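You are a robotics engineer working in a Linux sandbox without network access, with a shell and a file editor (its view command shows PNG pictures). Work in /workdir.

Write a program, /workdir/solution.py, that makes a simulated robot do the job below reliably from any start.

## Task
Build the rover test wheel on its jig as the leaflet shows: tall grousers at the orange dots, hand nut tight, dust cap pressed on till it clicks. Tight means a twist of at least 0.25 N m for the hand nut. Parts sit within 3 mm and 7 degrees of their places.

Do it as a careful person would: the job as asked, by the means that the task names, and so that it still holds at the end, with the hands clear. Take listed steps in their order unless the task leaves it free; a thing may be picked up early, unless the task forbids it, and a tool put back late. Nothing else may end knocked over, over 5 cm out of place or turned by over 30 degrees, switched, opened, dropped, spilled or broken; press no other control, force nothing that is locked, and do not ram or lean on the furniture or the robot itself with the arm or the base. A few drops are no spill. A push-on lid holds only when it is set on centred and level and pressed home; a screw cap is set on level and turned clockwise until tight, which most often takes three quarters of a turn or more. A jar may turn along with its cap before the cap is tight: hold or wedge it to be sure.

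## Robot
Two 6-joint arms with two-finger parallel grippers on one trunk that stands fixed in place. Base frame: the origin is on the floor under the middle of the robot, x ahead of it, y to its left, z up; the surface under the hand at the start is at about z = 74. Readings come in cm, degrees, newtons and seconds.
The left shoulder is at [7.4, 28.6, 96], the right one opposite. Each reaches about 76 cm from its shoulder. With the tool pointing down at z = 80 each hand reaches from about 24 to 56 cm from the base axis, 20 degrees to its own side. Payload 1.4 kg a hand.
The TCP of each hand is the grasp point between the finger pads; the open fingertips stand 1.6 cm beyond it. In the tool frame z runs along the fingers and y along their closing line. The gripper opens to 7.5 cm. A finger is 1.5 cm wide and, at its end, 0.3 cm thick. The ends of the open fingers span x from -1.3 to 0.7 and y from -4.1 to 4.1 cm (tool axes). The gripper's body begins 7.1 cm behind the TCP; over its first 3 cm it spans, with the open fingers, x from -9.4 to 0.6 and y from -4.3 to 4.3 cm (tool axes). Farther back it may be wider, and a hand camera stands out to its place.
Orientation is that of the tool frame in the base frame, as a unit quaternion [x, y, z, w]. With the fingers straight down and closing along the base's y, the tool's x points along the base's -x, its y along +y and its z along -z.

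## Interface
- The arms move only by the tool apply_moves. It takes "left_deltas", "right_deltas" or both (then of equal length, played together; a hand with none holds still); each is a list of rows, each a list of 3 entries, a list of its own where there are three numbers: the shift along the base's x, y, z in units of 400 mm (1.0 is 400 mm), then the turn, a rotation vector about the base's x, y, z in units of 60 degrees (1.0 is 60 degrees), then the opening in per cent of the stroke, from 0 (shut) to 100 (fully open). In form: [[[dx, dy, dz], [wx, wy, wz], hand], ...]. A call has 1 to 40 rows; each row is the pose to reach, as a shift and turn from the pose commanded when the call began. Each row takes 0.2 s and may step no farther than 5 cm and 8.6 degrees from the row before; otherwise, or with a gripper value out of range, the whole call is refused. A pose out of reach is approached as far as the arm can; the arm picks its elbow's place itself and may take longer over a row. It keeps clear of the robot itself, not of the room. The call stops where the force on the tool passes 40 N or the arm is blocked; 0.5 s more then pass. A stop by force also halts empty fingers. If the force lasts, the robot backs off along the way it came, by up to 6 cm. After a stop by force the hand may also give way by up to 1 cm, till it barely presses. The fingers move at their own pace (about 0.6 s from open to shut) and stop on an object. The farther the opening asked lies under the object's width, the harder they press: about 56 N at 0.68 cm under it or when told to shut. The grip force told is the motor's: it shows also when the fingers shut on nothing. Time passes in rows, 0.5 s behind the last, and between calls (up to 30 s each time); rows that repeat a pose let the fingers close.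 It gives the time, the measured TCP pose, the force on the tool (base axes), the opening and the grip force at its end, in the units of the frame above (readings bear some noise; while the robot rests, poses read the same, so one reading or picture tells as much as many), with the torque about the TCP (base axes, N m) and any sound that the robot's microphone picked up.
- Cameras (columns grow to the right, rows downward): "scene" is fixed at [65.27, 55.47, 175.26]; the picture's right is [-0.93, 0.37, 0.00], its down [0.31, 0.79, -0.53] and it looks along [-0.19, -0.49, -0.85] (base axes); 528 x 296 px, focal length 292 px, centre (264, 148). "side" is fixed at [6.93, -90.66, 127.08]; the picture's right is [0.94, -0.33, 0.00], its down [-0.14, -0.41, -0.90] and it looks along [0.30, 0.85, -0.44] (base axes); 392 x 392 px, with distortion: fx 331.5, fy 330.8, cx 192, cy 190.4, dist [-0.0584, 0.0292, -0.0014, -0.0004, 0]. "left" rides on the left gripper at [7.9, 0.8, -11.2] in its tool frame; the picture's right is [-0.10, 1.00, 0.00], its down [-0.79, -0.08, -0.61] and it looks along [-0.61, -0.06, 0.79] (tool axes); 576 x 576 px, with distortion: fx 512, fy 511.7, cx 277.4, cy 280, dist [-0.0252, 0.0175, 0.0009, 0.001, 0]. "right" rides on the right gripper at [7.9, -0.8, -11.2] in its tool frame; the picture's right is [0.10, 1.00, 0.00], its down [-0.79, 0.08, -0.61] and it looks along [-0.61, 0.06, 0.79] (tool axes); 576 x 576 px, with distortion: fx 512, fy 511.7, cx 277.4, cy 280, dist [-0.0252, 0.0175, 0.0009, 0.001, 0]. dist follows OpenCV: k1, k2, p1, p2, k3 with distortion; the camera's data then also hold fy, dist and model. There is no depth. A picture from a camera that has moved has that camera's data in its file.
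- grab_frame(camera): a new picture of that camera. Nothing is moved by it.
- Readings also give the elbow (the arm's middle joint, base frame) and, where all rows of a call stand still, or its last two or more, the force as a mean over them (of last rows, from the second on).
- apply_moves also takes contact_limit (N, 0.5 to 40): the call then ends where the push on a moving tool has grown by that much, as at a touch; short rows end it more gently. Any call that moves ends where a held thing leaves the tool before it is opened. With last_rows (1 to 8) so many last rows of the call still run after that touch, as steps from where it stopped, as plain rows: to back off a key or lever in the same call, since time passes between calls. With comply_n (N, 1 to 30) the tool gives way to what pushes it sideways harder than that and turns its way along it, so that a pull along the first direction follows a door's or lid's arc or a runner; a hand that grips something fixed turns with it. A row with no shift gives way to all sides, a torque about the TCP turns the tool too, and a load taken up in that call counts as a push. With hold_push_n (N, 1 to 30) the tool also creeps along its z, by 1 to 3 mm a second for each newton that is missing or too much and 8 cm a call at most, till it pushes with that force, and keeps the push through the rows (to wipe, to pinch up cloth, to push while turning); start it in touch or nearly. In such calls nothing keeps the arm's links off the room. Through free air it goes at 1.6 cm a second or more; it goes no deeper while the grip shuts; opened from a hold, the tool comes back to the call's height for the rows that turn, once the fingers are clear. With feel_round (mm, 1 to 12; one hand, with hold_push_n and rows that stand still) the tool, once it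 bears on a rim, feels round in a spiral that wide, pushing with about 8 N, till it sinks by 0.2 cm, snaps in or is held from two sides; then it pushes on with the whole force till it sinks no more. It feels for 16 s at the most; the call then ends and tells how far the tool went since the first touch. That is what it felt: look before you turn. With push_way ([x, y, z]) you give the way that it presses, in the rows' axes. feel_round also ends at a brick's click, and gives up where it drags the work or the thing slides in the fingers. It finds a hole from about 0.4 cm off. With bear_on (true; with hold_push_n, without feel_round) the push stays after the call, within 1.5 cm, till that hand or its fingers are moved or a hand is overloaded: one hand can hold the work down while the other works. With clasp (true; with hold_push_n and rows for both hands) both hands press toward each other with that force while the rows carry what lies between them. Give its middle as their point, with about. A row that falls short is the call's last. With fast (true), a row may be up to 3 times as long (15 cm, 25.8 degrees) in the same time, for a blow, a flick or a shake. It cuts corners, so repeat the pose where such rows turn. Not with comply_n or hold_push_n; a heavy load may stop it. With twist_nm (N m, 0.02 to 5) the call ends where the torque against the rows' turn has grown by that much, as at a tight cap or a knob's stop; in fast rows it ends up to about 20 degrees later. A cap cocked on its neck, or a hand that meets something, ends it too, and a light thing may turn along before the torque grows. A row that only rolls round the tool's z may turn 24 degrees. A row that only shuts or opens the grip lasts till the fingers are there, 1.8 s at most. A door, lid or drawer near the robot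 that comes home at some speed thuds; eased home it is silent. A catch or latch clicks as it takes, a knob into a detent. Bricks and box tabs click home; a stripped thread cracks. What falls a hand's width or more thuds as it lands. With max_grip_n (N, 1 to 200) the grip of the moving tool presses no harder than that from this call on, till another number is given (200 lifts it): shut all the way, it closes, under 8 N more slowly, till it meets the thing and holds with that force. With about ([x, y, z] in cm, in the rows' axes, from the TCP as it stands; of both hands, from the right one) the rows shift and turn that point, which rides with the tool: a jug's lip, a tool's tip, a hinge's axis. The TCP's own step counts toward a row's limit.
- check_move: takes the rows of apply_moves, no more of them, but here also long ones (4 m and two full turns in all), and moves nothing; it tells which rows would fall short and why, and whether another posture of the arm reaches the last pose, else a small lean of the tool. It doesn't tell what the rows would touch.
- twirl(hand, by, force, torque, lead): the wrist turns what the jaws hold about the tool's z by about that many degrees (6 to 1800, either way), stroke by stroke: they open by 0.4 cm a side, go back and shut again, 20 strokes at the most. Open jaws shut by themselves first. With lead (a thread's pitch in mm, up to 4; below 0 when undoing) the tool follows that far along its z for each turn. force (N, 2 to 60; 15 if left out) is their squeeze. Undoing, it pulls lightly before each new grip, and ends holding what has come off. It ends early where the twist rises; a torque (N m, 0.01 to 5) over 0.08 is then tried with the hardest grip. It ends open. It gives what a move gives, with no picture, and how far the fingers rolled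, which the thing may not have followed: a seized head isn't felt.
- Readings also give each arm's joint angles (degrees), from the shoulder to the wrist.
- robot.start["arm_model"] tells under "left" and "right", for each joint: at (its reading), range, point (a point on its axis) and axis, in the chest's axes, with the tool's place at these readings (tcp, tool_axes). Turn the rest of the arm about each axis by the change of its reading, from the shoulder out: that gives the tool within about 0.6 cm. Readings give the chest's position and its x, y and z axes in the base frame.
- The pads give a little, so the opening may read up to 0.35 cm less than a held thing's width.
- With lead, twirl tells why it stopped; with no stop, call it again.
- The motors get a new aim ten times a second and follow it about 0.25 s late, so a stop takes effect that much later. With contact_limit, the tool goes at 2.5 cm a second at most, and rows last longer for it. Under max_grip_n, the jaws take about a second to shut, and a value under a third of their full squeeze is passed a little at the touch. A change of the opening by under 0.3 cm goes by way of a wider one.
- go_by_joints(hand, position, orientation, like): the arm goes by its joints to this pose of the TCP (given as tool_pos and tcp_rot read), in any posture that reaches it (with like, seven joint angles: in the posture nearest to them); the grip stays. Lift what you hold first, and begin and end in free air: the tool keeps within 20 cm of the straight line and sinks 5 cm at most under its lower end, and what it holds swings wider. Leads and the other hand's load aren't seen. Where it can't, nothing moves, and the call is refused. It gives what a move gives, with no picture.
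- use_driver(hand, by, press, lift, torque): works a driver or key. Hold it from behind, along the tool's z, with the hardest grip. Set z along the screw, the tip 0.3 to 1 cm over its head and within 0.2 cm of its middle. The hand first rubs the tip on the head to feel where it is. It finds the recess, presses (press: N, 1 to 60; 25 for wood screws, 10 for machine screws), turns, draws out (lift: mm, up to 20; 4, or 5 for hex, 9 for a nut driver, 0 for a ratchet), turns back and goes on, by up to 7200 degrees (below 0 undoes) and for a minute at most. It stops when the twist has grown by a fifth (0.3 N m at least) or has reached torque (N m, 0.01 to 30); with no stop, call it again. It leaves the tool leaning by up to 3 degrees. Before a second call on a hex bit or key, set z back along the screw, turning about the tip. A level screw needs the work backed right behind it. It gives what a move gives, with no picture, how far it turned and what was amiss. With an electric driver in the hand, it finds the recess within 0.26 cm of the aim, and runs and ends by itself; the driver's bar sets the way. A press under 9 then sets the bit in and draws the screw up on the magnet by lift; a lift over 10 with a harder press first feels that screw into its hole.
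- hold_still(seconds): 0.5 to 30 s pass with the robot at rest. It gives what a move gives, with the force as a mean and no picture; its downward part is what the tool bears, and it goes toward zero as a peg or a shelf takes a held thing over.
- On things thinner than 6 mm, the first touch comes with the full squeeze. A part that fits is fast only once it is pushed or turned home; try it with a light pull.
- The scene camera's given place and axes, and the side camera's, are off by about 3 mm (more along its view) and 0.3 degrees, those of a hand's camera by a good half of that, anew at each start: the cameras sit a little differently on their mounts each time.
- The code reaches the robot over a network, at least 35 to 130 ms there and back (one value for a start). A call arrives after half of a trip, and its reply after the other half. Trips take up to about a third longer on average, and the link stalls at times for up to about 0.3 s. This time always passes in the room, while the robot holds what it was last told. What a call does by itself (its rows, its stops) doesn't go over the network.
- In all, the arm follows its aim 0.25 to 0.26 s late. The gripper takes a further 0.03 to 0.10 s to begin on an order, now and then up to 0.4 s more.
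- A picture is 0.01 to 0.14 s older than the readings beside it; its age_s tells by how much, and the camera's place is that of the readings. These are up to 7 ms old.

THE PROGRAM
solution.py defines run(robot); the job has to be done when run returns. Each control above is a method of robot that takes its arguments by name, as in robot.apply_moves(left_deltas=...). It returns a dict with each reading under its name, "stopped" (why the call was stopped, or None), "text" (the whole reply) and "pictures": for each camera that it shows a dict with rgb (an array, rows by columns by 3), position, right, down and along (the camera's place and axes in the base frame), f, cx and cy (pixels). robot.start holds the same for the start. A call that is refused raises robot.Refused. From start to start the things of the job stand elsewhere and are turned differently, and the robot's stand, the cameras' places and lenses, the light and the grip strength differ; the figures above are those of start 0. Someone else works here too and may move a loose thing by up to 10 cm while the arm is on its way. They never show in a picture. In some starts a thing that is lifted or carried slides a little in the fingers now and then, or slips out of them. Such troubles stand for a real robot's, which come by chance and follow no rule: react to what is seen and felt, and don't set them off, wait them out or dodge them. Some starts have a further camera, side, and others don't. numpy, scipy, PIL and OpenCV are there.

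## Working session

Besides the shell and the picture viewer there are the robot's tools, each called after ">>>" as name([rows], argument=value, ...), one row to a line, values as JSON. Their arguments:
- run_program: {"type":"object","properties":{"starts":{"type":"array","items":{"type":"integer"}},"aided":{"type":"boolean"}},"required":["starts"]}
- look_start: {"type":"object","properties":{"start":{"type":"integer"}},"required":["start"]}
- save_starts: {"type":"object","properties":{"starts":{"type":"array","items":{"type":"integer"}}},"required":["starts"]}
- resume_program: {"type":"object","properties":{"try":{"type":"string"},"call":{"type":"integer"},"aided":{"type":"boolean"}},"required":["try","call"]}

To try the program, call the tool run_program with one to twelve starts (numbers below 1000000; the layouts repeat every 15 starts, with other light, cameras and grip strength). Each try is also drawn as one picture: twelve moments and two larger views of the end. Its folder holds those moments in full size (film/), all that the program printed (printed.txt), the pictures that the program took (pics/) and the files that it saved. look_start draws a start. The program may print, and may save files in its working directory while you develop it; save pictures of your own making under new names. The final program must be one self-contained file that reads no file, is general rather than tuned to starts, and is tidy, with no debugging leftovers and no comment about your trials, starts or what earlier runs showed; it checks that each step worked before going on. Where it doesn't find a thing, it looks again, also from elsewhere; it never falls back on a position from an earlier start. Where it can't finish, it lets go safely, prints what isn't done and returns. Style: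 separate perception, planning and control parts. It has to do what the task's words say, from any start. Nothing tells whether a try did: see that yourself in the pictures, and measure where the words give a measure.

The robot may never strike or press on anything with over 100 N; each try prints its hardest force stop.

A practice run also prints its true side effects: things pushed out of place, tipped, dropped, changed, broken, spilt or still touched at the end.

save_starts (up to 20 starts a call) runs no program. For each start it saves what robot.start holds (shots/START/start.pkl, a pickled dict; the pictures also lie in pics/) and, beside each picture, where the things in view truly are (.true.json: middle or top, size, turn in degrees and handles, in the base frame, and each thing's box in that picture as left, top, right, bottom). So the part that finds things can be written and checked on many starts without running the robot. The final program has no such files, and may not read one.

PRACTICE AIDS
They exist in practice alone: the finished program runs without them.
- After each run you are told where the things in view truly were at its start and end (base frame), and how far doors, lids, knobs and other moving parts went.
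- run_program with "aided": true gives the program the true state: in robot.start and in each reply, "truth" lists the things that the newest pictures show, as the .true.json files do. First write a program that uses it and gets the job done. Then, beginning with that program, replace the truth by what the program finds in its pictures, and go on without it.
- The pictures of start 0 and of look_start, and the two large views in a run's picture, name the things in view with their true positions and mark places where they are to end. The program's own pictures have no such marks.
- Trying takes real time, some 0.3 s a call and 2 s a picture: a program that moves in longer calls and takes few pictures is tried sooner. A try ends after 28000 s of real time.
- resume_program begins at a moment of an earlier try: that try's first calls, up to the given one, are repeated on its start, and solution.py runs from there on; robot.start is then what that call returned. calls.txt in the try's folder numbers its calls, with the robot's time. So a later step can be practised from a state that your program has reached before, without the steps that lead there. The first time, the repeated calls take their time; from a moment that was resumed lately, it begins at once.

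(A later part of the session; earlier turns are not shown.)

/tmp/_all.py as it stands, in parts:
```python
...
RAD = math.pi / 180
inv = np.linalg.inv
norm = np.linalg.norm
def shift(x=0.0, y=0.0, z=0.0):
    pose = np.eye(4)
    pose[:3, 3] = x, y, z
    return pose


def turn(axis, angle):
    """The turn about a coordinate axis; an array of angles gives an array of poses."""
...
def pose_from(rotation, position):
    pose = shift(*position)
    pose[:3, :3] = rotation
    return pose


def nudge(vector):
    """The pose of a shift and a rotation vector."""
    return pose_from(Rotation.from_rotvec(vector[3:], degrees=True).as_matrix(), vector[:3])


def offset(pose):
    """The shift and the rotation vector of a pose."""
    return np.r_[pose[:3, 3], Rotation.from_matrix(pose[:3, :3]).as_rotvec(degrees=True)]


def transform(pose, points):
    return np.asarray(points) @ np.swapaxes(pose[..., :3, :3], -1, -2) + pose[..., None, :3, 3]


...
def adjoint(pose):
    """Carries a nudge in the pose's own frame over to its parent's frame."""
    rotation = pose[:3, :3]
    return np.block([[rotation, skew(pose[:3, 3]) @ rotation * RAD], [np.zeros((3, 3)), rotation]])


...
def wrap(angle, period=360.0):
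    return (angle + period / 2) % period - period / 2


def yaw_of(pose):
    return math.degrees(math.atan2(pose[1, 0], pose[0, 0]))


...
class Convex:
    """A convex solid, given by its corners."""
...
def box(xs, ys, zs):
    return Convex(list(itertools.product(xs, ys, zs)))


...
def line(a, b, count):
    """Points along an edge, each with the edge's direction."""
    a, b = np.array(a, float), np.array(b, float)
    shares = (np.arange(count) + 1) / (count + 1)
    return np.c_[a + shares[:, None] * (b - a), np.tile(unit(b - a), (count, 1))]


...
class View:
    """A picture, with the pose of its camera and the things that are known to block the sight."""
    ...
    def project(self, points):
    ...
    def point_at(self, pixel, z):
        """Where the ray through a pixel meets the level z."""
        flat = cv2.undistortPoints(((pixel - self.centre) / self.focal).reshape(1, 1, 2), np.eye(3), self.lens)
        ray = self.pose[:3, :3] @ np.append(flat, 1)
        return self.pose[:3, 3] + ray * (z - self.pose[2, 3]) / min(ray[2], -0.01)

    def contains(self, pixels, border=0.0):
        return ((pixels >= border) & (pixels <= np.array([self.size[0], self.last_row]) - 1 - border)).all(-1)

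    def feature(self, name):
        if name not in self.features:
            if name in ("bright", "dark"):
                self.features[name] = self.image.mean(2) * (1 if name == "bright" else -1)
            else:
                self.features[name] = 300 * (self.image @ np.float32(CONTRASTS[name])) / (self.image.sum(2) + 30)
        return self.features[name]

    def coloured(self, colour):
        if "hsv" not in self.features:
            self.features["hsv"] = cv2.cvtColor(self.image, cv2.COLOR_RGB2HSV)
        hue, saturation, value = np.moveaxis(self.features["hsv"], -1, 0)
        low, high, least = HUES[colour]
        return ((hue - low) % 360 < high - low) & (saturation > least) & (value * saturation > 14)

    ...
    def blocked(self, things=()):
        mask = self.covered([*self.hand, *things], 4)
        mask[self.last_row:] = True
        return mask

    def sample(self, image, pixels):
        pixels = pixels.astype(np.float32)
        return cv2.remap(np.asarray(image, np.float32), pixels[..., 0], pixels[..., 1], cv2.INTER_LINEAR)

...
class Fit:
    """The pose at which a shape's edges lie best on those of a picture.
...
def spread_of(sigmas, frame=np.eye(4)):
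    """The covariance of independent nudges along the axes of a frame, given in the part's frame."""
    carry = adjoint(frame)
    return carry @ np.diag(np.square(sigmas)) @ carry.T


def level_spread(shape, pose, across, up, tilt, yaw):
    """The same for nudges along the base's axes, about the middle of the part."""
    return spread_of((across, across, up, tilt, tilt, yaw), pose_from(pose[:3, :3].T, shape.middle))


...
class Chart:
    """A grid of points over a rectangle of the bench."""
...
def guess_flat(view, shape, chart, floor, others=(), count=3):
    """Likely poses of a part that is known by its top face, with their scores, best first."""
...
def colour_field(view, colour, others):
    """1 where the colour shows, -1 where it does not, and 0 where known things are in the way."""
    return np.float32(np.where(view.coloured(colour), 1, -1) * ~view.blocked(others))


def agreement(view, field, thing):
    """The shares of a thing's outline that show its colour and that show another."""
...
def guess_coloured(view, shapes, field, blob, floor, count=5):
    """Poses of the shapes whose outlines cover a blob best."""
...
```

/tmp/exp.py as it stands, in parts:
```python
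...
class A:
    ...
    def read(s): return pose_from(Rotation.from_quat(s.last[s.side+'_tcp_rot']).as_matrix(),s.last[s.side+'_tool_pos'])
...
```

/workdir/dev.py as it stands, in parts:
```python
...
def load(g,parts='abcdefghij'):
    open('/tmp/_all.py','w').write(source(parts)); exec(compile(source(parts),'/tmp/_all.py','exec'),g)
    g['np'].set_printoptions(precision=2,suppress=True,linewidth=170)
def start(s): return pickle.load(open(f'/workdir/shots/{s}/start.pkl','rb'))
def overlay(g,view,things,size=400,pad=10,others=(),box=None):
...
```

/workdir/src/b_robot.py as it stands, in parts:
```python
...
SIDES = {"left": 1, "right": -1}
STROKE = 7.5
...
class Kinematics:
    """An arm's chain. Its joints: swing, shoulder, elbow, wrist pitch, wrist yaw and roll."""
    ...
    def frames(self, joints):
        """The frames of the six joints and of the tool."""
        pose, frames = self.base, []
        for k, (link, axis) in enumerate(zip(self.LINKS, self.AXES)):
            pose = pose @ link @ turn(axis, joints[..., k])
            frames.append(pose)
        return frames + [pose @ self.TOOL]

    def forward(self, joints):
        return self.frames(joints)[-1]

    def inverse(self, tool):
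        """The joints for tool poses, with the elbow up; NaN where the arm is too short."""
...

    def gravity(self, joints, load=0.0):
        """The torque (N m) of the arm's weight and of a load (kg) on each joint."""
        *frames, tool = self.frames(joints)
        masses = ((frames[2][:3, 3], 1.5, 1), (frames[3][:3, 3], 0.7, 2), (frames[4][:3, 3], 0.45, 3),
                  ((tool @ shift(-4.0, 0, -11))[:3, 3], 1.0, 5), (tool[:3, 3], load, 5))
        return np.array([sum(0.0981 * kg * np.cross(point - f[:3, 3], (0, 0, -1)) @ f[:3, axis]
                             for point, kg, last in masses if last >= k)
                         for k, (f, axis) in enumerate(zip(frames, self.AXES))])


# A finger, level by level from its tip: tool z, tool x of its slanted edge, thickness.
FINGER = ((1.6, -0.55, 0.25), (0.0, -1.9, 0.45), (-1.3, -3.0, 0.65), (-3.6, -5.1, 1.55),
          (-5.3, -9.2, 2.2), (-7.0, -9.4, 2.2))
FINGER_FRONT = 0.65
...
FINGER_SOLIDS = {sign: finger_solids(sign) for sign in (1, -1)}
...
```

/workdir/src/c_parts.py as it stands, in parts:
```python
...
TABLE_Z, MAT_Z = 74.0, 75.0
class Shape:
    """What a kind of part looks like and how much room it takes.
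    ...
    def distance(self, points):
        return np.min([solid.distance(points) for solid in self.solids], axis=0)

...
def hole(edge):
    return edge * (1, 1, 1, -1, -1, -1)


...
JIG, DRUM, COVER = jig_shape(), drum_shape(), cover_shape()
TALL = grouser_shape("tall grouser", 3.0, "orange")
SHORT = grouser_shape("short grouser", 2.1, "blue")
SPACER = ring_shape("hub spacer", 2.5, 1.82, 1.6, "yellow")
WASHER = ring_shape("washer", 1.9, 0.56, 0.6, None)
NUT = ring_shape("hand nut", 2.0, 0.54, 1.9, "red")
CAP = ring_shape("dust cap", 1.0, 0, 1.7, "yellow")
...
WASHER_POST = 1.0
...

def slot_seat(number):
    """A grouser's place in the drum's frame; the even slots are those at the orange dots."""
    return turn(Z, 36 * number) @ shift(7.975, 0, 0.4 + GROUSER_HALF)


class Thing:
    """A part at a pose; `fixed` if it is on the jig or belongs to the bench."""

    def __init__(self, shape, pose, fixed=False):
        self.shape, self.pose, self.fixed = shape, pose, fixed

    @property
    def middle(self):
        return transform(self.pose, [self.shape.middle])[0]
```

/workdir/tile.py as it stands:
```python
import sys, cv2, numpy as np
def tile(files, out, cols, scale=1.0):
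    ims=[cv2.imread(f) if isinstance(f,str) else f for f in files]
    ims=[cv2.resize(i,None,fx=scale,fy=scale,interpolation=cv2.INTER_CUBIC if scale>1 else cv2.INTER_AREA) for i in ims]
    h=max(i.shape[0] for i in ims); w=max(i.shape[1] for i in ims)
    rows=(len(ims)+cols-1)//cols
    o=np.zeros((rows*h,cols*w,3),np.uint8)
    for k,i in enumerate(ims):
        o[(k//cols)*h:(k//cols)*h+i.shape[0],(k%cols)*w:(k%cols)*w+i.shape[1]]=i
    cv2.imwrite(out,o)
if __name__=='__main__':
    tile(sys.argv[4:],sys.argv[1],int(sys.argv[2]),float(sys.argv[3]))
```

View /workdir/v/a.png

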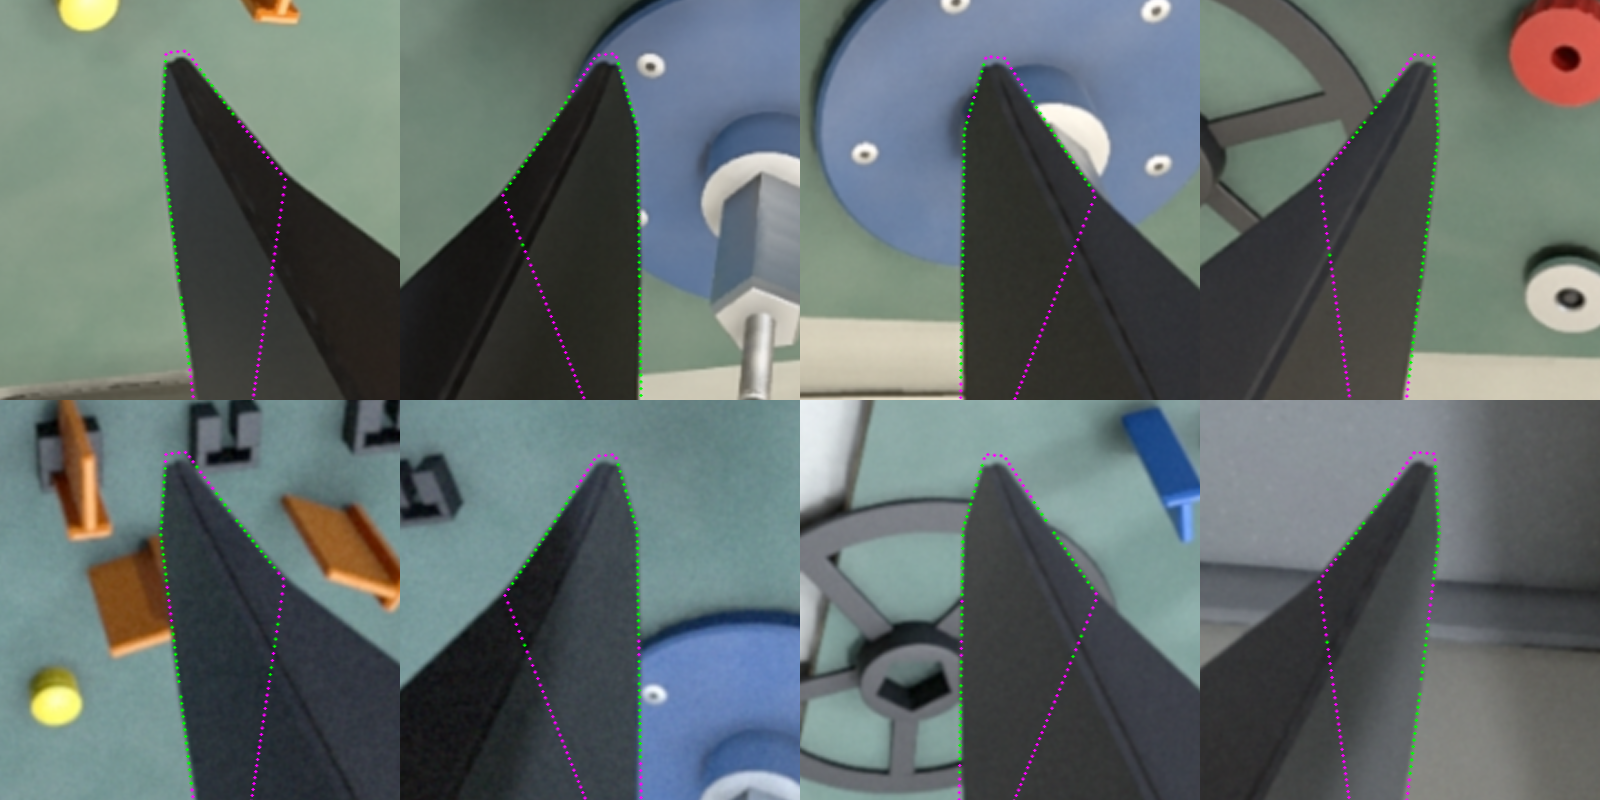

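```bash
cd /workdir && python3 - <<'EOF'
s=open('src/b_robot.py').read()
a=s.index('    def gravity(self'); b=s.index('# A finger, level')
s=s[:a]+'''    def gravity(self, joints, load=0.0):
        """The torque (N m) of the arm's weight and of a load (kg) on each joint."""
        *frames, tool = self.frames(joints)
        masses = ((frames[2], 1.5, 1), (frames[3], 0.7, 2), (frames[4], 0.45, 3),
                  (tool @ shift(-4.0, 0, -11), 1.0, 5), (tool, load, 5))
        torques = []
        for k, (frame, axis) in enumerate(zip(frames, self.AXES)):
            moment = sum(kg * (mass - frame)[..., :3, 3] for mass, kg, last in masses if last >= k)
            torques.append(0.0981 * (np.cross(moment, (0, 0, -1)) * frame[..., :3, axis]).sum(-1))
        return np.stack(torques, -1)


'''+s[b:]
open('src/b_robot.py','w').write(s)
s=open('src/c_parts.py').read()
s=s.replace('''    """A part at a pose; `fixed` if it is on the jig or belongs to the bench."""

    def __init__(self, shape, pose, fixed=False):
        self.shape, self.pose, self.fixed = shape, pose, fixed
''','''    """A part at a pose. Once it is on the jig, `seat` is its place in the jig's frame."""

    def __init__(self, shape, pose, seat=None):
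        self.shape, self.pose, self.seat = shape, pose, seat
''')
s=s.replace('''def slot_seat(number):''','''def fingertips_shape():
    """The ends of the open fingers, in the tool frame, with the edges that the hand's camera sees."""
    y = STROKE / 2
    outline = [(0.7, y + 0.65, -1.3), (0.7, y + 0.25, 1.45), (0.55, y + 0.22, 1.6), (0.55, y + 0.02, 1.6),
               (-0.5, y, 1.6), (-1.85, y, 0.0), (-2.95, y, -1.3)]
    edge = np.vstack([line(a, b, n) for a, b, n in zip(outline, outline[1:], (20, 0, 5, 8, 10, 8))])
    edges = [("dark", hole(edge)), ("dark", edge * (1, -1, 1, 1, -1, 1))]
    return Shape("fingertips", [box((-1, 0), (-1, 1), (-6, -5))], edges)


FINGERTIPS = fingertips_shape()
FINGERS = {sign: Shape("finger", solids) for sign, solids in FINGER_SOLIDS.items()}


def slot_seat(number):''')
open('src/c_parts.py','w').write(s)
EOF
cat > src/e_bench.py <<'EOF'


# ======================================================================================
# Perception: where the hands truly are
# ======================================================================================

class Calibration:
    """A Kalman filter over the errors of both arms' readings and over the jig's place.

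    An arm's error is made of joint offsets, the joints' sag under weight, the way the hand is
    mounted, and a drift that holds only near the posture in which it was seen.
    """

    OFFSET, SAG, MOUNT, DRIFT = (np.arange(6) + 6 * k for k in range(4))
    FIRST = {"left": 0, "right": 24}
    JIG = np.arange(48, 51)
    DRIFT_SIGMA, DRIFT_RANGE = np.array([0.16, 0.1, 0.12, 0.2, 0.2, 0.2]), 25.0

    def __init__(self, readings, jig_pose):
        self.chains = {side: Kinematics(side, readings) for side in SIDES}
        self.seen_at = {side: np.zeros(6) for side in SIDES}
        arm = np.r_[np.full(6, 1.6), 0.01, 0.1, 0.1, 0.4, 0.4, 0.4, [0.15] * 3, [0.5] * 3, self.DRIFT_SIGMA]
        self.covariance = np.diag(np.r_[arm, arm, 1.0, 1.0, 8.0] ** 2)
        self.state = np.zeros(51)
        for first in self.FIRST.values():
            self.state[first + self.SAG] = 0, 0.05, 0.05, 0.5, 0.5, 0.5
        self.state[self.JIG] = *jig_pose[:2, 3], yaw_of(jig_pose)

    @property
    def jig_pose(self):
        x, y, yaw = self.state[self.JIG]
        return shift(x, y, MAT_Z) @ turn(Z, yaw)

    def memory(self, side, joints):
        return np.exp(-norm(joints - self.seen_at[side], axis=-1, keepdims=True) / self.DRIFT_RANGE)

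    def joint_errors(self, side, joints, load):
        state = self.state[self.FIRST[side]:]
        return (state[self.OFFSET] + state[self.SAG] * self.chains[side].gravity(joints, load)
                + state[self.DRIFT] * self.memory(side, joints))

    def mount(self, side):
        return nudge(self.state[self.FIRST[side] + self.MOUNT])

    def tool(self, side, joints, load=0.0):
        """The true tool pose at these joint readings."""
        return self.chains[side].forward(joints + self.joint_errors(side, joints, load)) @ self.mount(side)

    def joints(self, side, tool, load=0.0):
        """The joint readings at which the tool is truly at this pose."""
        true = self.chains[side].inverse(tool @ inv(self.mount(side)))
        return true - self.joint_errors(side, true - self.joint_errors(side, true, load), load)

    def move_on(self, side, joints):
        """Lets the drift fade on the way to a new posture."""
        drift, keep = self.FIRST[side] + self.DRIFT, 0.95 * self.memory(side, joints)[0]
        self.state[drift] *= keep
        self.covariance[drift] *= keep
        self.covariance[:, drift] *= keep
        self.covariance[drift, drift] += (1 - keep ** 2) * self.DRIFT_SIGMA ** 2
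        self.seen_at[side] = joints

    def sensitivity(self, view, pose, on_jig):
        """How a part at this pose seems to move in the view with each entry of the state."""
        chain = self.chains[view.side]
        jacobian = chain.jacobian(view.joints)
        tool = np.hstack([jacobian, jacobian * chain.gravity(view.joints, view.load), np.eye(6), jacobian])
        rows = np.zeros((6, len(self.state)))
        rows[:, self.FIRST[view.side] + np.arange(24)] = -adjoint(inv(pose) @ view.tool) @ tool
        if on_jig:
            rows[:, self.JIG] = adjoint(inv(pose) @ shift(*self.jig_pose[:3, 3]))[:, [0, 1, 5]]
        return rows

    def spread(self, view, pose, on_jig=False):
        rows = self.sensitivity(view, pose, on_jig)
        return rows @ self.covariance @ rows.T

    def place(self, view):
        """Gives a hand camera's view its true pose."""
        view.set_tool(self.tool(view.side, view.joints, view.load))

    def learn(self, view, fit, expected, slack, on_jig):
        """Takes in the fit of a part that lies at the expected pose, give or take the slack."""
        relative, seat = inv(view.pose) @ fit.pose, inv(self.jig_pose) @ expected
        rows = self.sensitivity(view, expected, on_jig)
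        noise = inv(fit.information + np.eye(6) * 1e-4) + np.diag([0.02] * 3 + [0.04] * 3) ** 2 + slack
        gain = self.covariance @ rows.T @ inv(rows @ self.covariance @ rows.T + noise)
        before = self.state.copy()
        for _ in range(3):
            expected = self.jig_pose @ seat if on_jig else expected
            surprise = offset(inv(expected) @ view.pose @ relative) + rows @ (self.state - before)
            self.state = before + gain @ surprise
            self.place(view)
        self.covariance -= gain @ rows @ self.covariance
        fit.pose = view.pose @ relative


class HandView(View):
    """A picture from a hand's camera, with the fingers in it."""

    def __init__(self, picture, side, joints, camera, opening, load):
        super().__init__(picture)
        self.side, self.joints, self.camera, self.opening, self.load = side, joints, camera, opening, load
        self.last_row = int(0.74 * self.size[1])
        self.set_tool(self.pose @ inv(camera))

    def set_tool(self, tool):
        self.tool, self.pose = tool, tool @ self.camera
        self.hand = [Thing(shape, tool @ shift(y=sign * self.opening / 2)) for sign, shape in FINGERS.items()]


def camera_on_hand(view):
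    """The camera's true pose in the tool frame, from the open fingertips in its picture; or None."""
    view.hand = []
    fit = Fit(view, FINGERTIPS, view.tool, spread_of([0.2] * 3 + [0.1] * 3), radii=(12, 8, 5, 3, 2, 2))
    view.set_tool(view.tool)
    return inv(fit.pose) @ view.pose if fit.support > 0.7 else None


# ======================================================================================
# Perception: the bench
# ======================================================================================

def fixture(name, solid):
    return Thing(Shape(name, [solid]), np.eye(4))


def slab(name, rectangle, low, high):
    return fixture(name, Convex([(x, y, z) for x, y in cv2.boxPoints(rectangle) for z in (low, high)]))


class Bench:
    """All that is known to stand before the robot."""

    HOLDER_HEIGHT = 2.0
    # The floors count as lower than they are, since fingertips may come closer to them than to parts.
    FLOOR_GRACE = 0.25

    def __init__(self, jig_pose):
        self.jig = Thing(JIG, jig_pose, seat=np.eye(4))
        self.mounted, self.loose, self.holders = [], [], []
        x, y = jig_pose[:2, 3]
        self.chart = Chart((x - 32, x + 17), (y - 58, y + 58))
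        self.set_mat(((x - 5, y), (34, 92), 0))

    def set_mat(self, rectangle):
        self.mat = slab("mat", rectangle, TABLE_Z - 5, MAT_Z - self.FLOOR_GRACE)
        far = self.mat.shape.high[X]
        backdrop = Convex([(far + x, y, z) for x, z in ((1, 70), (1, 83), (18, 102), (60, 102), (60, 70))
                           for y in (-80, 80)])
        self.furniture = [self.mat, fixture("leaflet and tray", backdrop),
                          fixture("table", box((10, 130), (-90, 90), (60, TABLE_Z - self.FLOOR_GRACE))),
                          fixture("robot's platform", box((-10, 16.2), (-43.3, 43.3), (79.8, 86.2))),
                          fixture("robot's mast", box((-9, -1), (-4, 4), (86, 180)))]

    @property
    def wheel(self):
        return [self.jig, *self.mounted]

    @property
    def things(self):
        return self.wheel + self.loose

    def obstacles(self):
        return self.things + self.holders + self.furniture

    def find(self, shape, among=None):
        return [thing for thing in (self.loose if among is None else among) if thing.shape is shape]

    def off_mat(self, points):
        """How far points lie beyond the mat's edge; below zero for those over the mat."""
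        planes = self.mat.shape.solids[0].planes
        planes = planes[np.abs(planes[:, Z]) < 0.5]
        return (np.asarray(points)[..., :2] @ planes[:, :2].T + planes[:, 3]).max(-1)

    def floors_near(self, point):
        beyond = self.off_mat(point)
        return [z for z, possible in ((MAT_Z, beyond < 3), (TABLE_Z, beyond > -3)) if possible]

    def can_rest(self, thing, floor):
        if floor == MAT_Z:
            return self.off_mat(thing.middle) < 0.7
        return -0.7 < self.off_mat(transform(thing.pose, thing.shape.corners)).min() < 12

    def zone(self, view):
        """The pixels in which loose parts are looked for."""
        mask = np.zeros(view.image.shape[:2], np.uint8)
        near = (self.off_mat(self.chart.points) < 8) & (self.chart.points[..., X] < self.mat.shape.high[X])
        for z in (TABLE_Z, MAT_Z + 3):
            pixels = self.chart.pixels(view, z)[near]
            mask[tuple(pixels[view.contains(pixels)].astype(int).T[::-1])] = 1
        return cv2.dilate(mask, np.ones((15, 15), np.uint8)) > 0

    def green_cells(self, views, things):
        """The chart's cells where some view shows the mat, and those that some view shows at all."""
        green = seen = np.zeros(self.chart.points.shape[:2], bool)
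        for view in views:
            pixels = self.chart.pixels(view, MAT_Z)
            shows = view.sample(~view.blocked(things), pixels) > 0.99
            colour = cv2.GaussianBlur(view.feature("green"), (0, 0), 1.2)
            green, seen = green | shows & (view.sample(colour, pixels) > 6.0), seen | shows
        return green, seen

    def patches(self, cells, least):
        """The rectangles round the connected patches of cells, the largest patch first."""
        cells = cv2.morphologyEx(np.uint8(cells), cv2.MORPH_OPEN, np.ones((3, 3), np.uint8))
        count, labels, stats, _ = cv2.connectedComponentsWithStats(cells)
        areas = stats[:, cv2.CC_STAT_AREA] * self.chart.step ** 2
        return [cv2.minAreaRect(np.float32(self.chart.points[labels == k]))
                for k in sorted(range(1, count), key=lambda k: -areas[k]) if areas[k] > least]

    def map_mat(self, views):
        for rectangle in self.patches(self.green_cells(views, [])[0], 1200)[:1]:
            self.set_mat(rectangle)

    def map_holders(self, views):
        """Takes all else that covers the mat for low fixtures."""
        green, seen = self.green_cells(views, self.things)
        cells = seen & ~green & (self.off_mat(self.chart.points) < -1.0)
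        for thing in self.things:
            if not thing.shape.period == 360:
                cells &= norm(self.chart.points - thing.middle[:2], axis=2) > thing.shape.high[X] + 0.7
        self.holders = [slab("holder", (centre, np.add(size, 0.5), angle), MAT_Z, MAT_Z + self.HOLDER_HEIGHT)
                        for centre, size, angle in self.patches(cells, 1.5)]


class Eyes:
    """Keeps the calibration and the bench up to date from pictures."""

    COLOURED = {"orange": (TALL,), "blue": (SHORT,), "yellow": (SPACER, CAP), "red": (NUT,)}
    # How far a part on the jig may lie from its seat: across, up, tilt and yaw.
    PLAY = {JIG: (0.01, 0.01, 0.01, 0.01), DRUM: (0.05, 0.08, 0.4, 2.0), COVER: (0.05, 0.08, 0.4, 2.0)}

    def __init__(self, calibration, bench):
        self.calibration, self.bench = calibration, bench

    def reseat(self):
        for thing in self.bench.wheel:
            thing.pose = self.calibration.jig_pose @ thing.seat

    def radii(self, view, shape, pose, spread):
        """Search radii, in pixels, that fall from what the spread allows to the finest."""
        sigma = math.sqrt(np.trace(spread[:3, :3]) + np.trace(spread[3:, 3:]) * (shape.radius * RAD) ** 2)
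        first = np.clip(1.5 * sigma * view.focal[0] / distance(pose, view.pose), 5, 20)
        return (*np.geomspace(first, 2, 3 + int(first / 5)), 2)

    def fit(self, view, shape, guess, slack, others=(), on_jig=False):
        spread = slack + self.calibration.spread(view, guess, on_jig)
        return Fit(view, shape, guess, spread, others, self.radii(view, shape, guess, spread))

    def sight_jig(self, view):
        """Finds the bare jig, however far off the readings are, and learns from it."""
        jig, slack = self.bench.jig, spread_of([0.01] * 6)
        x, y = jig.pose[:2, 3]
        spread = self.calibration.spread(view, jig.pose, True)
        guesses = [jig.pose]
        if np.trace(spread[:3, :3]) > 0.5 ** 2:
            places = guess_flat(view, JIG, Chart((x - 16, x + 16), (y - 16, y + 16)), MAT_Z, count=1)
            yaws = np.arange(0, 72, 12) if spread[5, 5] > 5 ** 2 else [yaw_of(jig.pose)]
            guesses += [pose @ turn(Z, wrap(yaw, 72)) for _, pose in places for yaw in yaws]
        fits = [Fit(view, JIG, guess, spread, radii=(14, 10, 7, 5, 3, 2, 2)) for guess in guesses]
        best = max(fits, key=lambda fit: fit.count)
        if best.support < 0.55 or best.seen < 0.35:
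            return False
        if spread[5, 5] > 5 ** 2:
            self.calibration.state[Calibration.JIG[2]] = yaw_of(best.pose)
        self.calibration.learn(view, best, self.calibration.jig_pose, slack, True)
        self.reseat()
        return True

    def sight_wheel(self, view, held=()):
        """Fits the topmost large part on the jig and learns from it. Gives the part, or None."""
        self.reseat()
        thing = [thing for thing in self.bench.wheel if thing.shape in self.PLAY][-1]
        slack = level_spread(thing.shape, thing.pose, *self.PLAY[thing.shape])
        others = [other for other in self.bench.things if other is not thing] + list(held)
        fit = self.fit(view, thing.shape, thing.pose, slack, others, True)
        if fit.support < 0.4 or fit.count < 50:
            return None
        self.calibration.learn(view, fit, thing.pose, slack, True)
        self.reseat()
        thing.pose = fit.pose
        return thing

    def spot_flat(self, view, shape, chart=None):
        """The best fit of a loose drum, cover or washer in the view, or None."""
        floor = MAT_Z + WASHER_POST * (shape is WASHER)
        others = [thing for thing in self.bench.things if thing.shape is not shape or thing.seat is not None]
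        fits = [self.fit(view, shape, pose, level_spread(shape, pose, 0.4, 0.05, 0.1, 4.0), others)
                for _, pose in guess_flat(view, shape, chart or self.bench.chart, floor, others)
                if self.bench.off_mat(pose[:3, 3]) < 2]
        fits = [fit for fit in fits if fit.seen > 0.3 and fit.support > (0.7 if shape is WASHER else 0.45)]
        return max(fits, key=lambda fit: fit.support * math.sqrt(fit.seen), default=None)

    def learn_level(self, view, fit):
        """Learns from a large part that lies flat on the mat."""
        expected = shift(*fit.pose[:2, 3], MAT_Z) @ turn(Z, yaw_of(fit.pose))
        self.calibration.learn(view, fit, expected, level_spread(fit.shape, expected, 5, 0.03, 0.05, 20), False)

    def field(self, view, colour, held=()):
        others = self.bench.wheel + self.bench.find(DRUM) + list(held)
        others += [thing for thing in self.bench.loose if thing.shape.colour not in (colour, None)]
        field = colour_field(view, colour, others)
        return np.where(view.coloured(colour) & ~view.blocked(self.bench.wheel + self.bench.find(DRUM) + list(held)),
                        1, field).astype(np.float32)

    def explain(self, view, shapes, field, blob, others):
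        """The part that explains a coloured blob best, with a quality from 0 to 1; or None."""
        rows, columns = np.nonzero(blob)
        point = view.point_at(np.array([columns.mean(), rows.mean()]), MAT_Z + 1.5)
        options = []
        for floor in self.bench.floors_near(point):
            for guess in guess_coloured(view, shapes, field, blob, floor):
                slack = level_spread(guess.shape, guess.pose, 0.3, 0.05, 0.3, 10.0)
                spread = slack + self.calibration.spread(view, guess.pose)
                fit = Fit(view, guess.shape, guess.pose, spread, others, (6, 4, 2.5, 2))
                thing = Thing(guess.shape, fit.pose)
                hits, misses = agreement(view, field, thing)
                if fit.support > 0.6 and hits > 0.5 and misses < 0.3 * hits and self.bench.can_rest(thing, floor):
                    options.append((fit.count * fit.support / (1 + fit.error), fit.support * fit.seen, thing))
        return max(options, key=lambda option: option[0])[1:] if options else None

    def spot_coloured(self, view, colour, field, held=()):
        """The loose parts of a colour that the view shows, each with the quality of its fit."""
        field, found = field.copy(), []
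        count, labels = cv2.connectedComponents(np.uint8(field > 0))
        for label in np.unique(labels[self.bench.zone(view) & (labels > 0)]):
            blob, others = labels == label, list(held)
            while 120 < blob.sum() < 40000:
                best = self.explain(view, self.COLOURED[colour], field, blob, others)
                if best is None:
                    break
                found.append(best)
                others.append(best[1])
                covered = view.covered(others[-1:], 2)
                field[covered] = 0
                rest = cv2.morphologyEx(np.uint8(blob & ~covered), cv2.MORPH_OPEN, np.ones((5, 5), np.uint8)) > 0
                blob = rest if rest.sum() < 0.9 * blob.sum() else rest & False
        return found

    def take_stock(self, views, wanted):
        """Finds the wanted loose parts, given as a count for each shape, in views of the whole bench."""
        bench = self.bench
        bench.loose = []
        bench.map_mat(views)
        for shape in (DRUM, COVER, WASHER):
            fits = [(self.spot_flat(view, shape), view) for view in views if wanted[shape]]
            fits = [(fit, view) for fit, view in fits if fit]
            if fits:
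                fit, view = max(fits, key=lambda pair: pair[0].support * math.sqrt(pair[0].seen))
                bench.loose.append(Thing(shape, fit.pose))
        for colour, shapes in self.COLOURED.items():
            if not any(wanted[shape] for shape in shapes):
                continue
            fields = [self.field(view, colour) for view in views]
            options = []
            for view, field in zip(views, fields):
                for quality, thing in self.spot_coloured(view, colour, field):
                    votes = np.sum([agreement(v, f, thing) for v, f in zip(views, fields)], axis=0)
                    options.append((quality + (votes[0] - 2 * votes[1]) / (votes.sum() + 0.5), thing))
            for score, thing in sorted(options, key=lambda option: -option[0]):
                alone = all(norm(thing.middle - other.middle) > 2.2 for other in bench.loose if other.shape.colour)
                if score > 0.6 and alone and len(bench.find(thing.shape)) < wanted[thing.shape]:
                    bench.loose.append(thing)
        bench.map_holders(views)
EOF
python3 - <<'EOF'
import dev,pickle,glob,time; dev.load(globals())
from tile import tile
np.set_printoptions(precision=2)
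J={}
import json
for s in range(15):
    st=dev.start(s); w=[t for f in glob.glob(f'shots/{s}/pics/*.true.json') for t in json.load(open(f))['things'] if 'washer' in t['name']][0]['centre']
    v=View(st['pictures']['scene']); g=guess_flat(v,JIG,Chart((20,80),(-40,40),.5),MAT_Z); out=[]
    for side in SIDES:
        T=pose_from(Rotation.from_quat(st[side+'_tcp_rot']).as_matrix(),st[side+'_tool_pos']); cam=inv(T)@View(st['pictures'][side]).pose
        c=camera_on_hand(HandView(st['pictures'][side],side,None,cam,7.5,0)); out.append(np.full(3,np.nan) if c is None else c[:3,3]-cam[:3,3])
    J[s]=np.concatenate(out)
    print(s,g[0][1][:2,3]-[w[0]-7.6,w[1]+18.3],np.array([x[0] for x in g]),J[s])
print(np.nanmean(list(J.values()),0),np.nanstd(list(J.values()),0))
ims=[]
for run,s in (('006_start0',0),('006_start2',2)):
    st=dev.start(s); jig=guess_flat(View(st['pictures']['scene']),JIG,Chart((20,80),(-40,40),.5),MAT_Z)[0][1]
    cal=Calibration(st,jig); bench=Bench(jig); eyes=Eyes(cal,bench); cams={};true={}
    for side in SIDES:
        T=pose_from(Rotation.from_quat(st[side+'_tcp_rot']).as_matrix(),st[side+'_tool_pos']); cams[side]=inv(T)@View(st['pictures'][side]).pose
        true[side]=camera_on_hand(HandView(st['pictures'][side],side,None,cams[side],7.5,0))
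        if true[side] is None: true[side]=cams[side]
    for k,f in enumerate(sorted(glob.glob(f'runs/{run}/v*.pkl'))):
        r=pickle.load(open(f,'rb')); side=list(r['pictures'])[0]; p=r['pictures'][side]
        q=cal.chains[side].inverse(View(p).pose@inv(cams[side])); v=HandView(p,side,q,true[side],7.5,0); cal.move_on(side,q); cal.place(v); T0=inv(bench.jig.pose)@v.tool
        t=time.time(); ok=eyes.sight_jig(v); T1=inv(bench.jig.pose)@v.tool
        if s==0 or k<7: print(side,ok,T1[:3,3]-T0[:3,3],offset(T1@inv(T0))[3:],round(time.time()-t,1))
        if k in(0,3,22,25): ims.append(dev.overlay(globals(),v,[bench.jig]))
    print(cal.state[:24],cal.state[24:48],cal.state[48:],sep='\n')
tile(ims,'v/a.png',4)
EOF
```

```text
0 [-0.4  0. ] [0.69 0.46 0.42] [nan nan nan nan nan nan]
1 [0.6 1. ] [0.74 0.41 0.37] [nan nan nan nan nan nan]
2 [0.1 0.5] [0.7  0.45 0.42] [nan nan nan nan nan nan]
3 [-0.4 -0.5] [0.72 0.45 0.38] [nan nan nan nan nan nan]
4 [-0.4  0.5] [0.72 0.45 0.44] [nan nan nan nan nan nan]
5 [0.6 1. ] [0.73 0.43 0.4 ] [nan nan nan nan nan nan]
6 [0.6 0.5] [0.72 0.41 0.4 ] [nan nan nan nan nan nan]
7 [0.1 0. ] [0.68 0.42 0.39] [nan nan nan nan nan nan]
8 [-0.4  1. ] [0.73 0.45 0.4 ] [nan nan nan nan nan nan]
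9 [0.1 0.5] [0.6  0.41 0.38] [nan nan nan nan nan nan]
10 [1.1 1. ] [0.65 0.47 0.45] [nan nan nan nan nan nan]
11 [-0.4  1. ] [0.65 0.42 0.41] [nan nan nan nan nan nan]
12 [-0.4  1.5] [0.76 0.48 0.42] [nan nan nan nan nan nan]
13 [-0.4  0. ] [0.69 0.43 0.38] [nan nan nan nan nan nan]
14 [-0.4 -0.5] [0.68 0.39 0.34] [nan nan nan nan nan nan]
[nan nan nan nan nan nan] [nan nan nan nan nan nan]
left True [-0.07  0.11 -0.14] [ 1.7  -1.46  1.41] 0.3
left True [-0.    0.26  0.01] [-0.01 -0.44 -0.11] 0.1
left True [-0.07 -0.2  -0.  ] [-0.07  0.09 -0.4 ] 0.0
left True [-0.12 -0.14  0.07] [-0.06 -0.04 -0.19] 0.0
left True [ 0.03 -0.12  0.2 ] [-0.12 -0.05  0.  ] 0.0
left True [ 0.03 -0.    0.05] [-0.03 -0.09 -0.04] 0.0
left True [0.06 0.09 0.01] [ 0.02 -0.    0.13] 0.0
left True [-0.09 -0.08  0.01] [-0.02 -0.03 -0.25] 0.0
left True [ 0.04  0.14 -0.08] [0.18 0.07 0.26] 0.0
left True [-0.06 -0.07 -0.04] [ 0.14  0.02 -0.31] 0.0
left True [-0.01  0.    0.06] [-0.08 -0.19 -0.09] 0.0
left True [-0.03  0.07 -0.01] [-0.   -0.02  0.21] 0.0
left True [-0.05 -0.11  0.04] [-0.01 -0.07 -0.14] 0.0
left True [ 0.03  0.05 -0.1 ] [ 0.14 -0.01  0.14] 0.0
left True [-0.01 -0.04  0.04] [-0.04 -0.05 -0.09] 0.0
left True [-0.03 -0.07  0.03] [-0.06 -0.03 -0.09] 0.0
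left True [ 0.09  0.15 -0.03] [0.11 0.01 0.24] 0.0
left True [-0.08 -0.12  0.02] [-0.11  0.04 -0.2 ] 0.0
left True [0.11 0.11 0.04] [ 0.03 -0.09  0.2 ] 0.0
left True [-0.06 -0.07 -0.01] [-0.03  0.05 -0.13] 0.0
left True [-0.02 -0.02  0.01] [-0.01 -0.   -0.04] 0.0
right True [-0.34  0.28  0.37] [ 1.6  -0.91 -2.37] 0.1
right True [0.   0.13 0.03] [-0.1  -0.06  0.14] 0.0
right True [-0.07 -0.02 -0.11] [ 0.08 -0.01 -0.23] 0.1
right True [-0.02 -0.   -0.04] [ 0.09 -0.04 -0.06] 0.0
right True [-0.07  0.05 -0.08] [-0.06  0.08 -0.02] 0.0
right True [-0.04  0.08  0.01] [-0.01 -0.04  0.15] 0.0
right True [-0.02  0.03  0.03] [ 0.02 -0.02  0.09] 0.0
right True [ 0.   -0.01  0.04] [-0.02 -0.03 -0.17] 0.0
right True [-0.05  0.05  0.02] [ 0.03 -0.01  0.1 ] 0.0
right True [ 0.    0.05 -0.01] [-0.03 -0.03  0.13] 0.0
right True [ 0.03 -0.04  0.02] [ 0.03 -0.02 -0.12] 0.0
right True [-0.    0.03  0.08] [ 0.13 -0.13  0.1 ] 0.0
right True [ 0.06 -0.06  0.02] [-0.06 -0.1  -0.14] 0.0
right True [ 0.04 -0.    0.05] [ 0.06 -0.09 -0.02] 0.0
[ 0.38  0.14  0.65  0.41  2.55 -0.96  0.    0.01  0.03  0.31  0.32  0.53 -0.02 -0.06  0.18 -0.14 -0.01 -0.04 -0.03 -0.05 -0.04  0.03 -0.03  0.03]
[ 0.85 -0.2  -0.28 -1.04 -0.39  2.21  0.    0.03  0.04  0.46  0.45  0.5   0.05 -0.03  0.13  0.12 -0.03  0.24 -0.03 -0.03 -0.04 -0.02  0.02  0.  ]
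[45.63 -0.98  1.  ]
left True [0.37 0.46 0.13] [ 0.56 -0.65  1.13] 0.3
left True [-0.01  0.43 -0.  ] [ 0.18 -0.03  0.08] 0.1
left True [-0.04 -0.07 -0.07] [ 0.09  0.07 -0.2 ] 0.0
left True [-0.04 -0.16  0.03] [-0.13 -0.08 -0.15] 0.0
left True [ 0.04 -0.07  0.16] [-0.08 -0.19  0.06] 0.0
left True [0.08 0.02 0.03] [-0.02 -0.12  0.05] 0.0
left True [0.06 0.12 0.  ] [0.05 0.02 0.13] 0.0
[-0.31  0.85 -0.6   0.87  1.08 -0.66  0.   -0.02  0.04  0.47  0.59  0.51 -0.13  0.12  0.23 -0.22 -0.09 -0.17 -0.03  0.04  0.03 -0.02 -0.01 -0.01]
[-0.63  0.37  0.33  0.7   1.11 -3.    0.   -0.03  0.05  0.25  0.3   0.51  0.01 -0.14  0.2  -0.28  0.01 -0.17 -0.02  0.04  0.04  0.02  0.01 -0.02]
[55.21 -7.02 -0.18]<stdin>:14: RuntimeWarning: Mean of empty slice
numpy/lib/_nanfunctions_impl.py:2015: RuntimeWarning: Degrees of freedom <= 0 for slice.
  var = nanvar(a, axis=axis, dtype=dtype, out=out, ddof=ddof,
```

View /workdir/v/a.png

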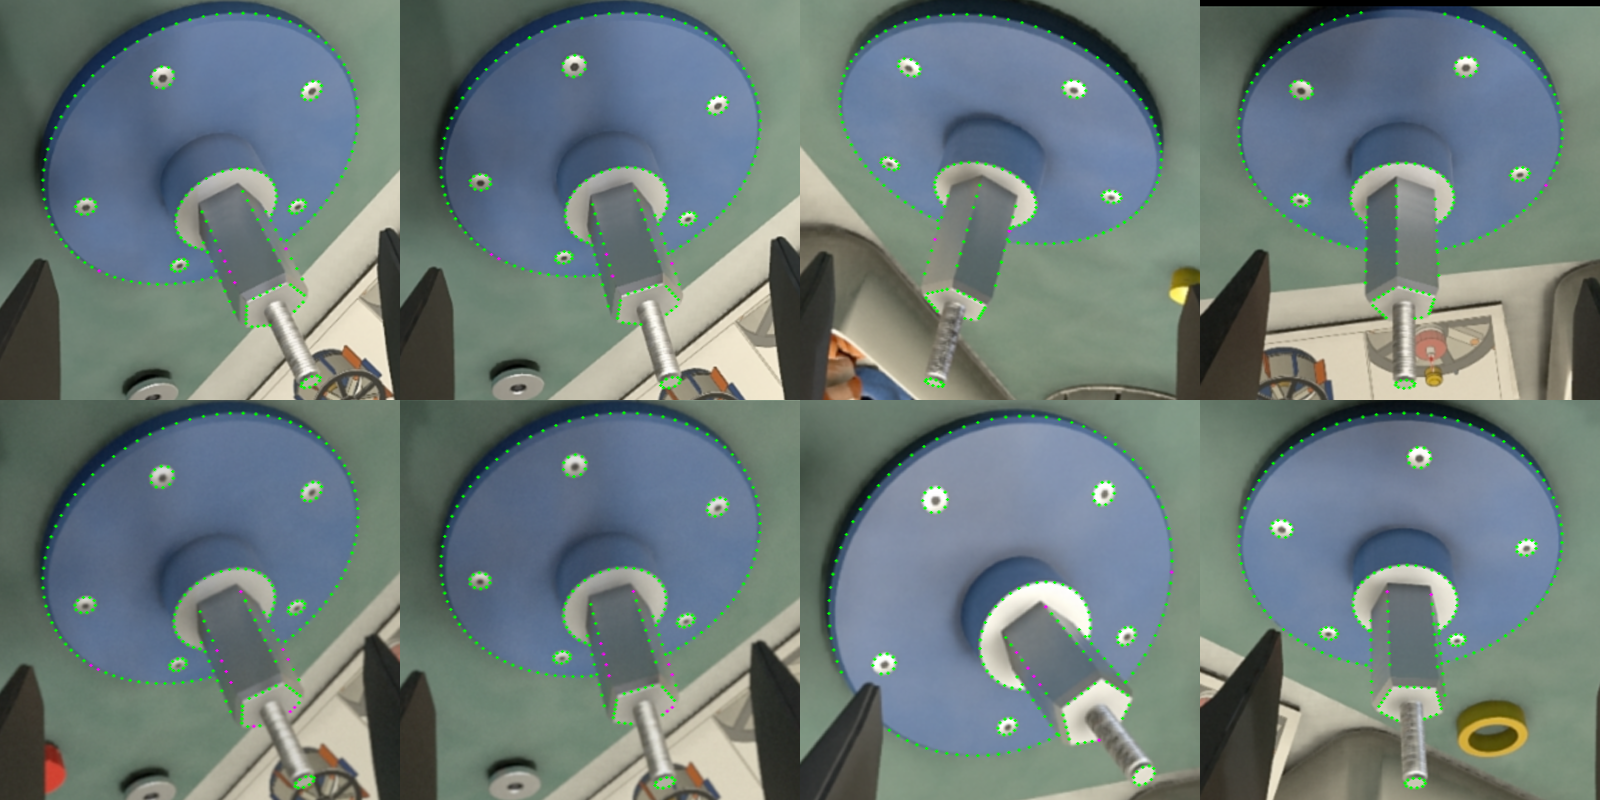

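```bash
cd /workdir && sed -i 's/edges = \[("dark", hole(edge)), ("dark", edge \* (1, -1, 1, 1, -1, 1))\]/edges = [("dark", edge), ("dark", hole(edge * (1, -1, 1, 1, -1, 1)))]/' src/c_parts.py && python3 - <<'EOF'
import dev; dev.load(globals())
from tile import tile
ims=[];O=[]
for s in range(15):
    st=dev.start(s); o=[]
    for side in SIDES:
        v=View(st['pictures'][side]); T=pose_from(Rotation.from_quat(st[side+'_tcp_rot']).as_matrix(),st[side+'_tool_pos'])
        f=Fit(v,FINGERTIPS,T,spread_of((.2,.2,.2,.1,.1,.1)),radii=(12,8,5,3,2,2)); o+=list(np.r_[offset(inv(T)@f.pose)[:3],f.support,f.error,f.bias])
        if s<1:
            for g in (1,-1):
                u=v.project(transform(f.pose,[(-.5,g*3.9,0)]))[0]; ims.append(dev.overlay(globals(),v,[Thing(FINGERTIPS,f.pose)],box=(*u,70)))
    O.append(o)
print(np.array(O),np.median(O,0),np.mean(O,0),sep='\n')
tile(ims,'v/a.png',4)
EOF
```

```text
[[ 0.08  0.06  0.02  0.8   0.42 -0.01 -0.02  0.04  0.25  0.8   0.43 -0.01]
 [ 0.05  0.04  0.14  0.84  0.42 -0.17 -0.13  0.06  0.01  0.82  0.43 -0.15]
 [ 0.19 -0.2   0.02  0.62  0.51 -0.25 -0.08  0.13  0.01  0.8   0.37 -0.04]
 [-0.18 -0.17  0.26  0.83  0.37 -0.04  0.09 -0.05 -0.07  0.78  0.42 -0.11]
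 [-0.13  0.11  0.07  0.84  0.38 -0.1  -0.08  0.01  0.16  0.81  0.46 -0.06]
 [ 0.22  0.16 -0.14  0.74  0.4  -0.07  0.06 -0.06 -0.04  0.81  0.36 -0.16]
 [-0.01  0.14  0.14  0.84  0.32 -0.22  0.04 -0.09  0.02  0.84  0.39  0.04]
 [-0.17 -0.09  0.15  0.86  0.33 -0.16  0.15 -0.01  0.21  0.83  0.4  -0.22]
 [-0.07 -0.04 -0.06  0.81  0.44 -0.22 -0.01  0.14  0.    0.84  0.39 -0.08]
 [-0.04 -0.04  0.17  0.81  0.38 -0.1   0.01 -0.04 -0.04  0.83  0.33 -0.21]
 [-0.02  0.05  0.26  0.7   0.47 -0.16 -0.    0.02  0.26  0.78  0.38  0.01]
 [ 0.05  0.   -0.08  0.82  0.42 -0.17 -0.05 -0.15 -0.17  0.84  0.39 -0.14]
 [ 0.17  0.06 -0.09  0.84  0.4  -0.23  0.14 -0.14  0.37  0.79  0.45 -0.06]
 [ 0.18 -0.05  0.15  0.68  0.33 -0.11  0.14  0.02  0.06  0.79  0.36  0.01]
 [-0.27  0.15  0.23  0.83  0.4  -0.03 -0.01 -0.09 -0.09  0.81  0.4  -0.03]]
[-0.01  0.04  0.14  0.82  0.4  -0.16 -0.   -0.01  0.01  0.81  0.39 -0.06]
[ 0.    0.01  0.08  0.79  0.4  -0.14  0.02 -0.01  0.06  0.82  0.4  -0.08]
```

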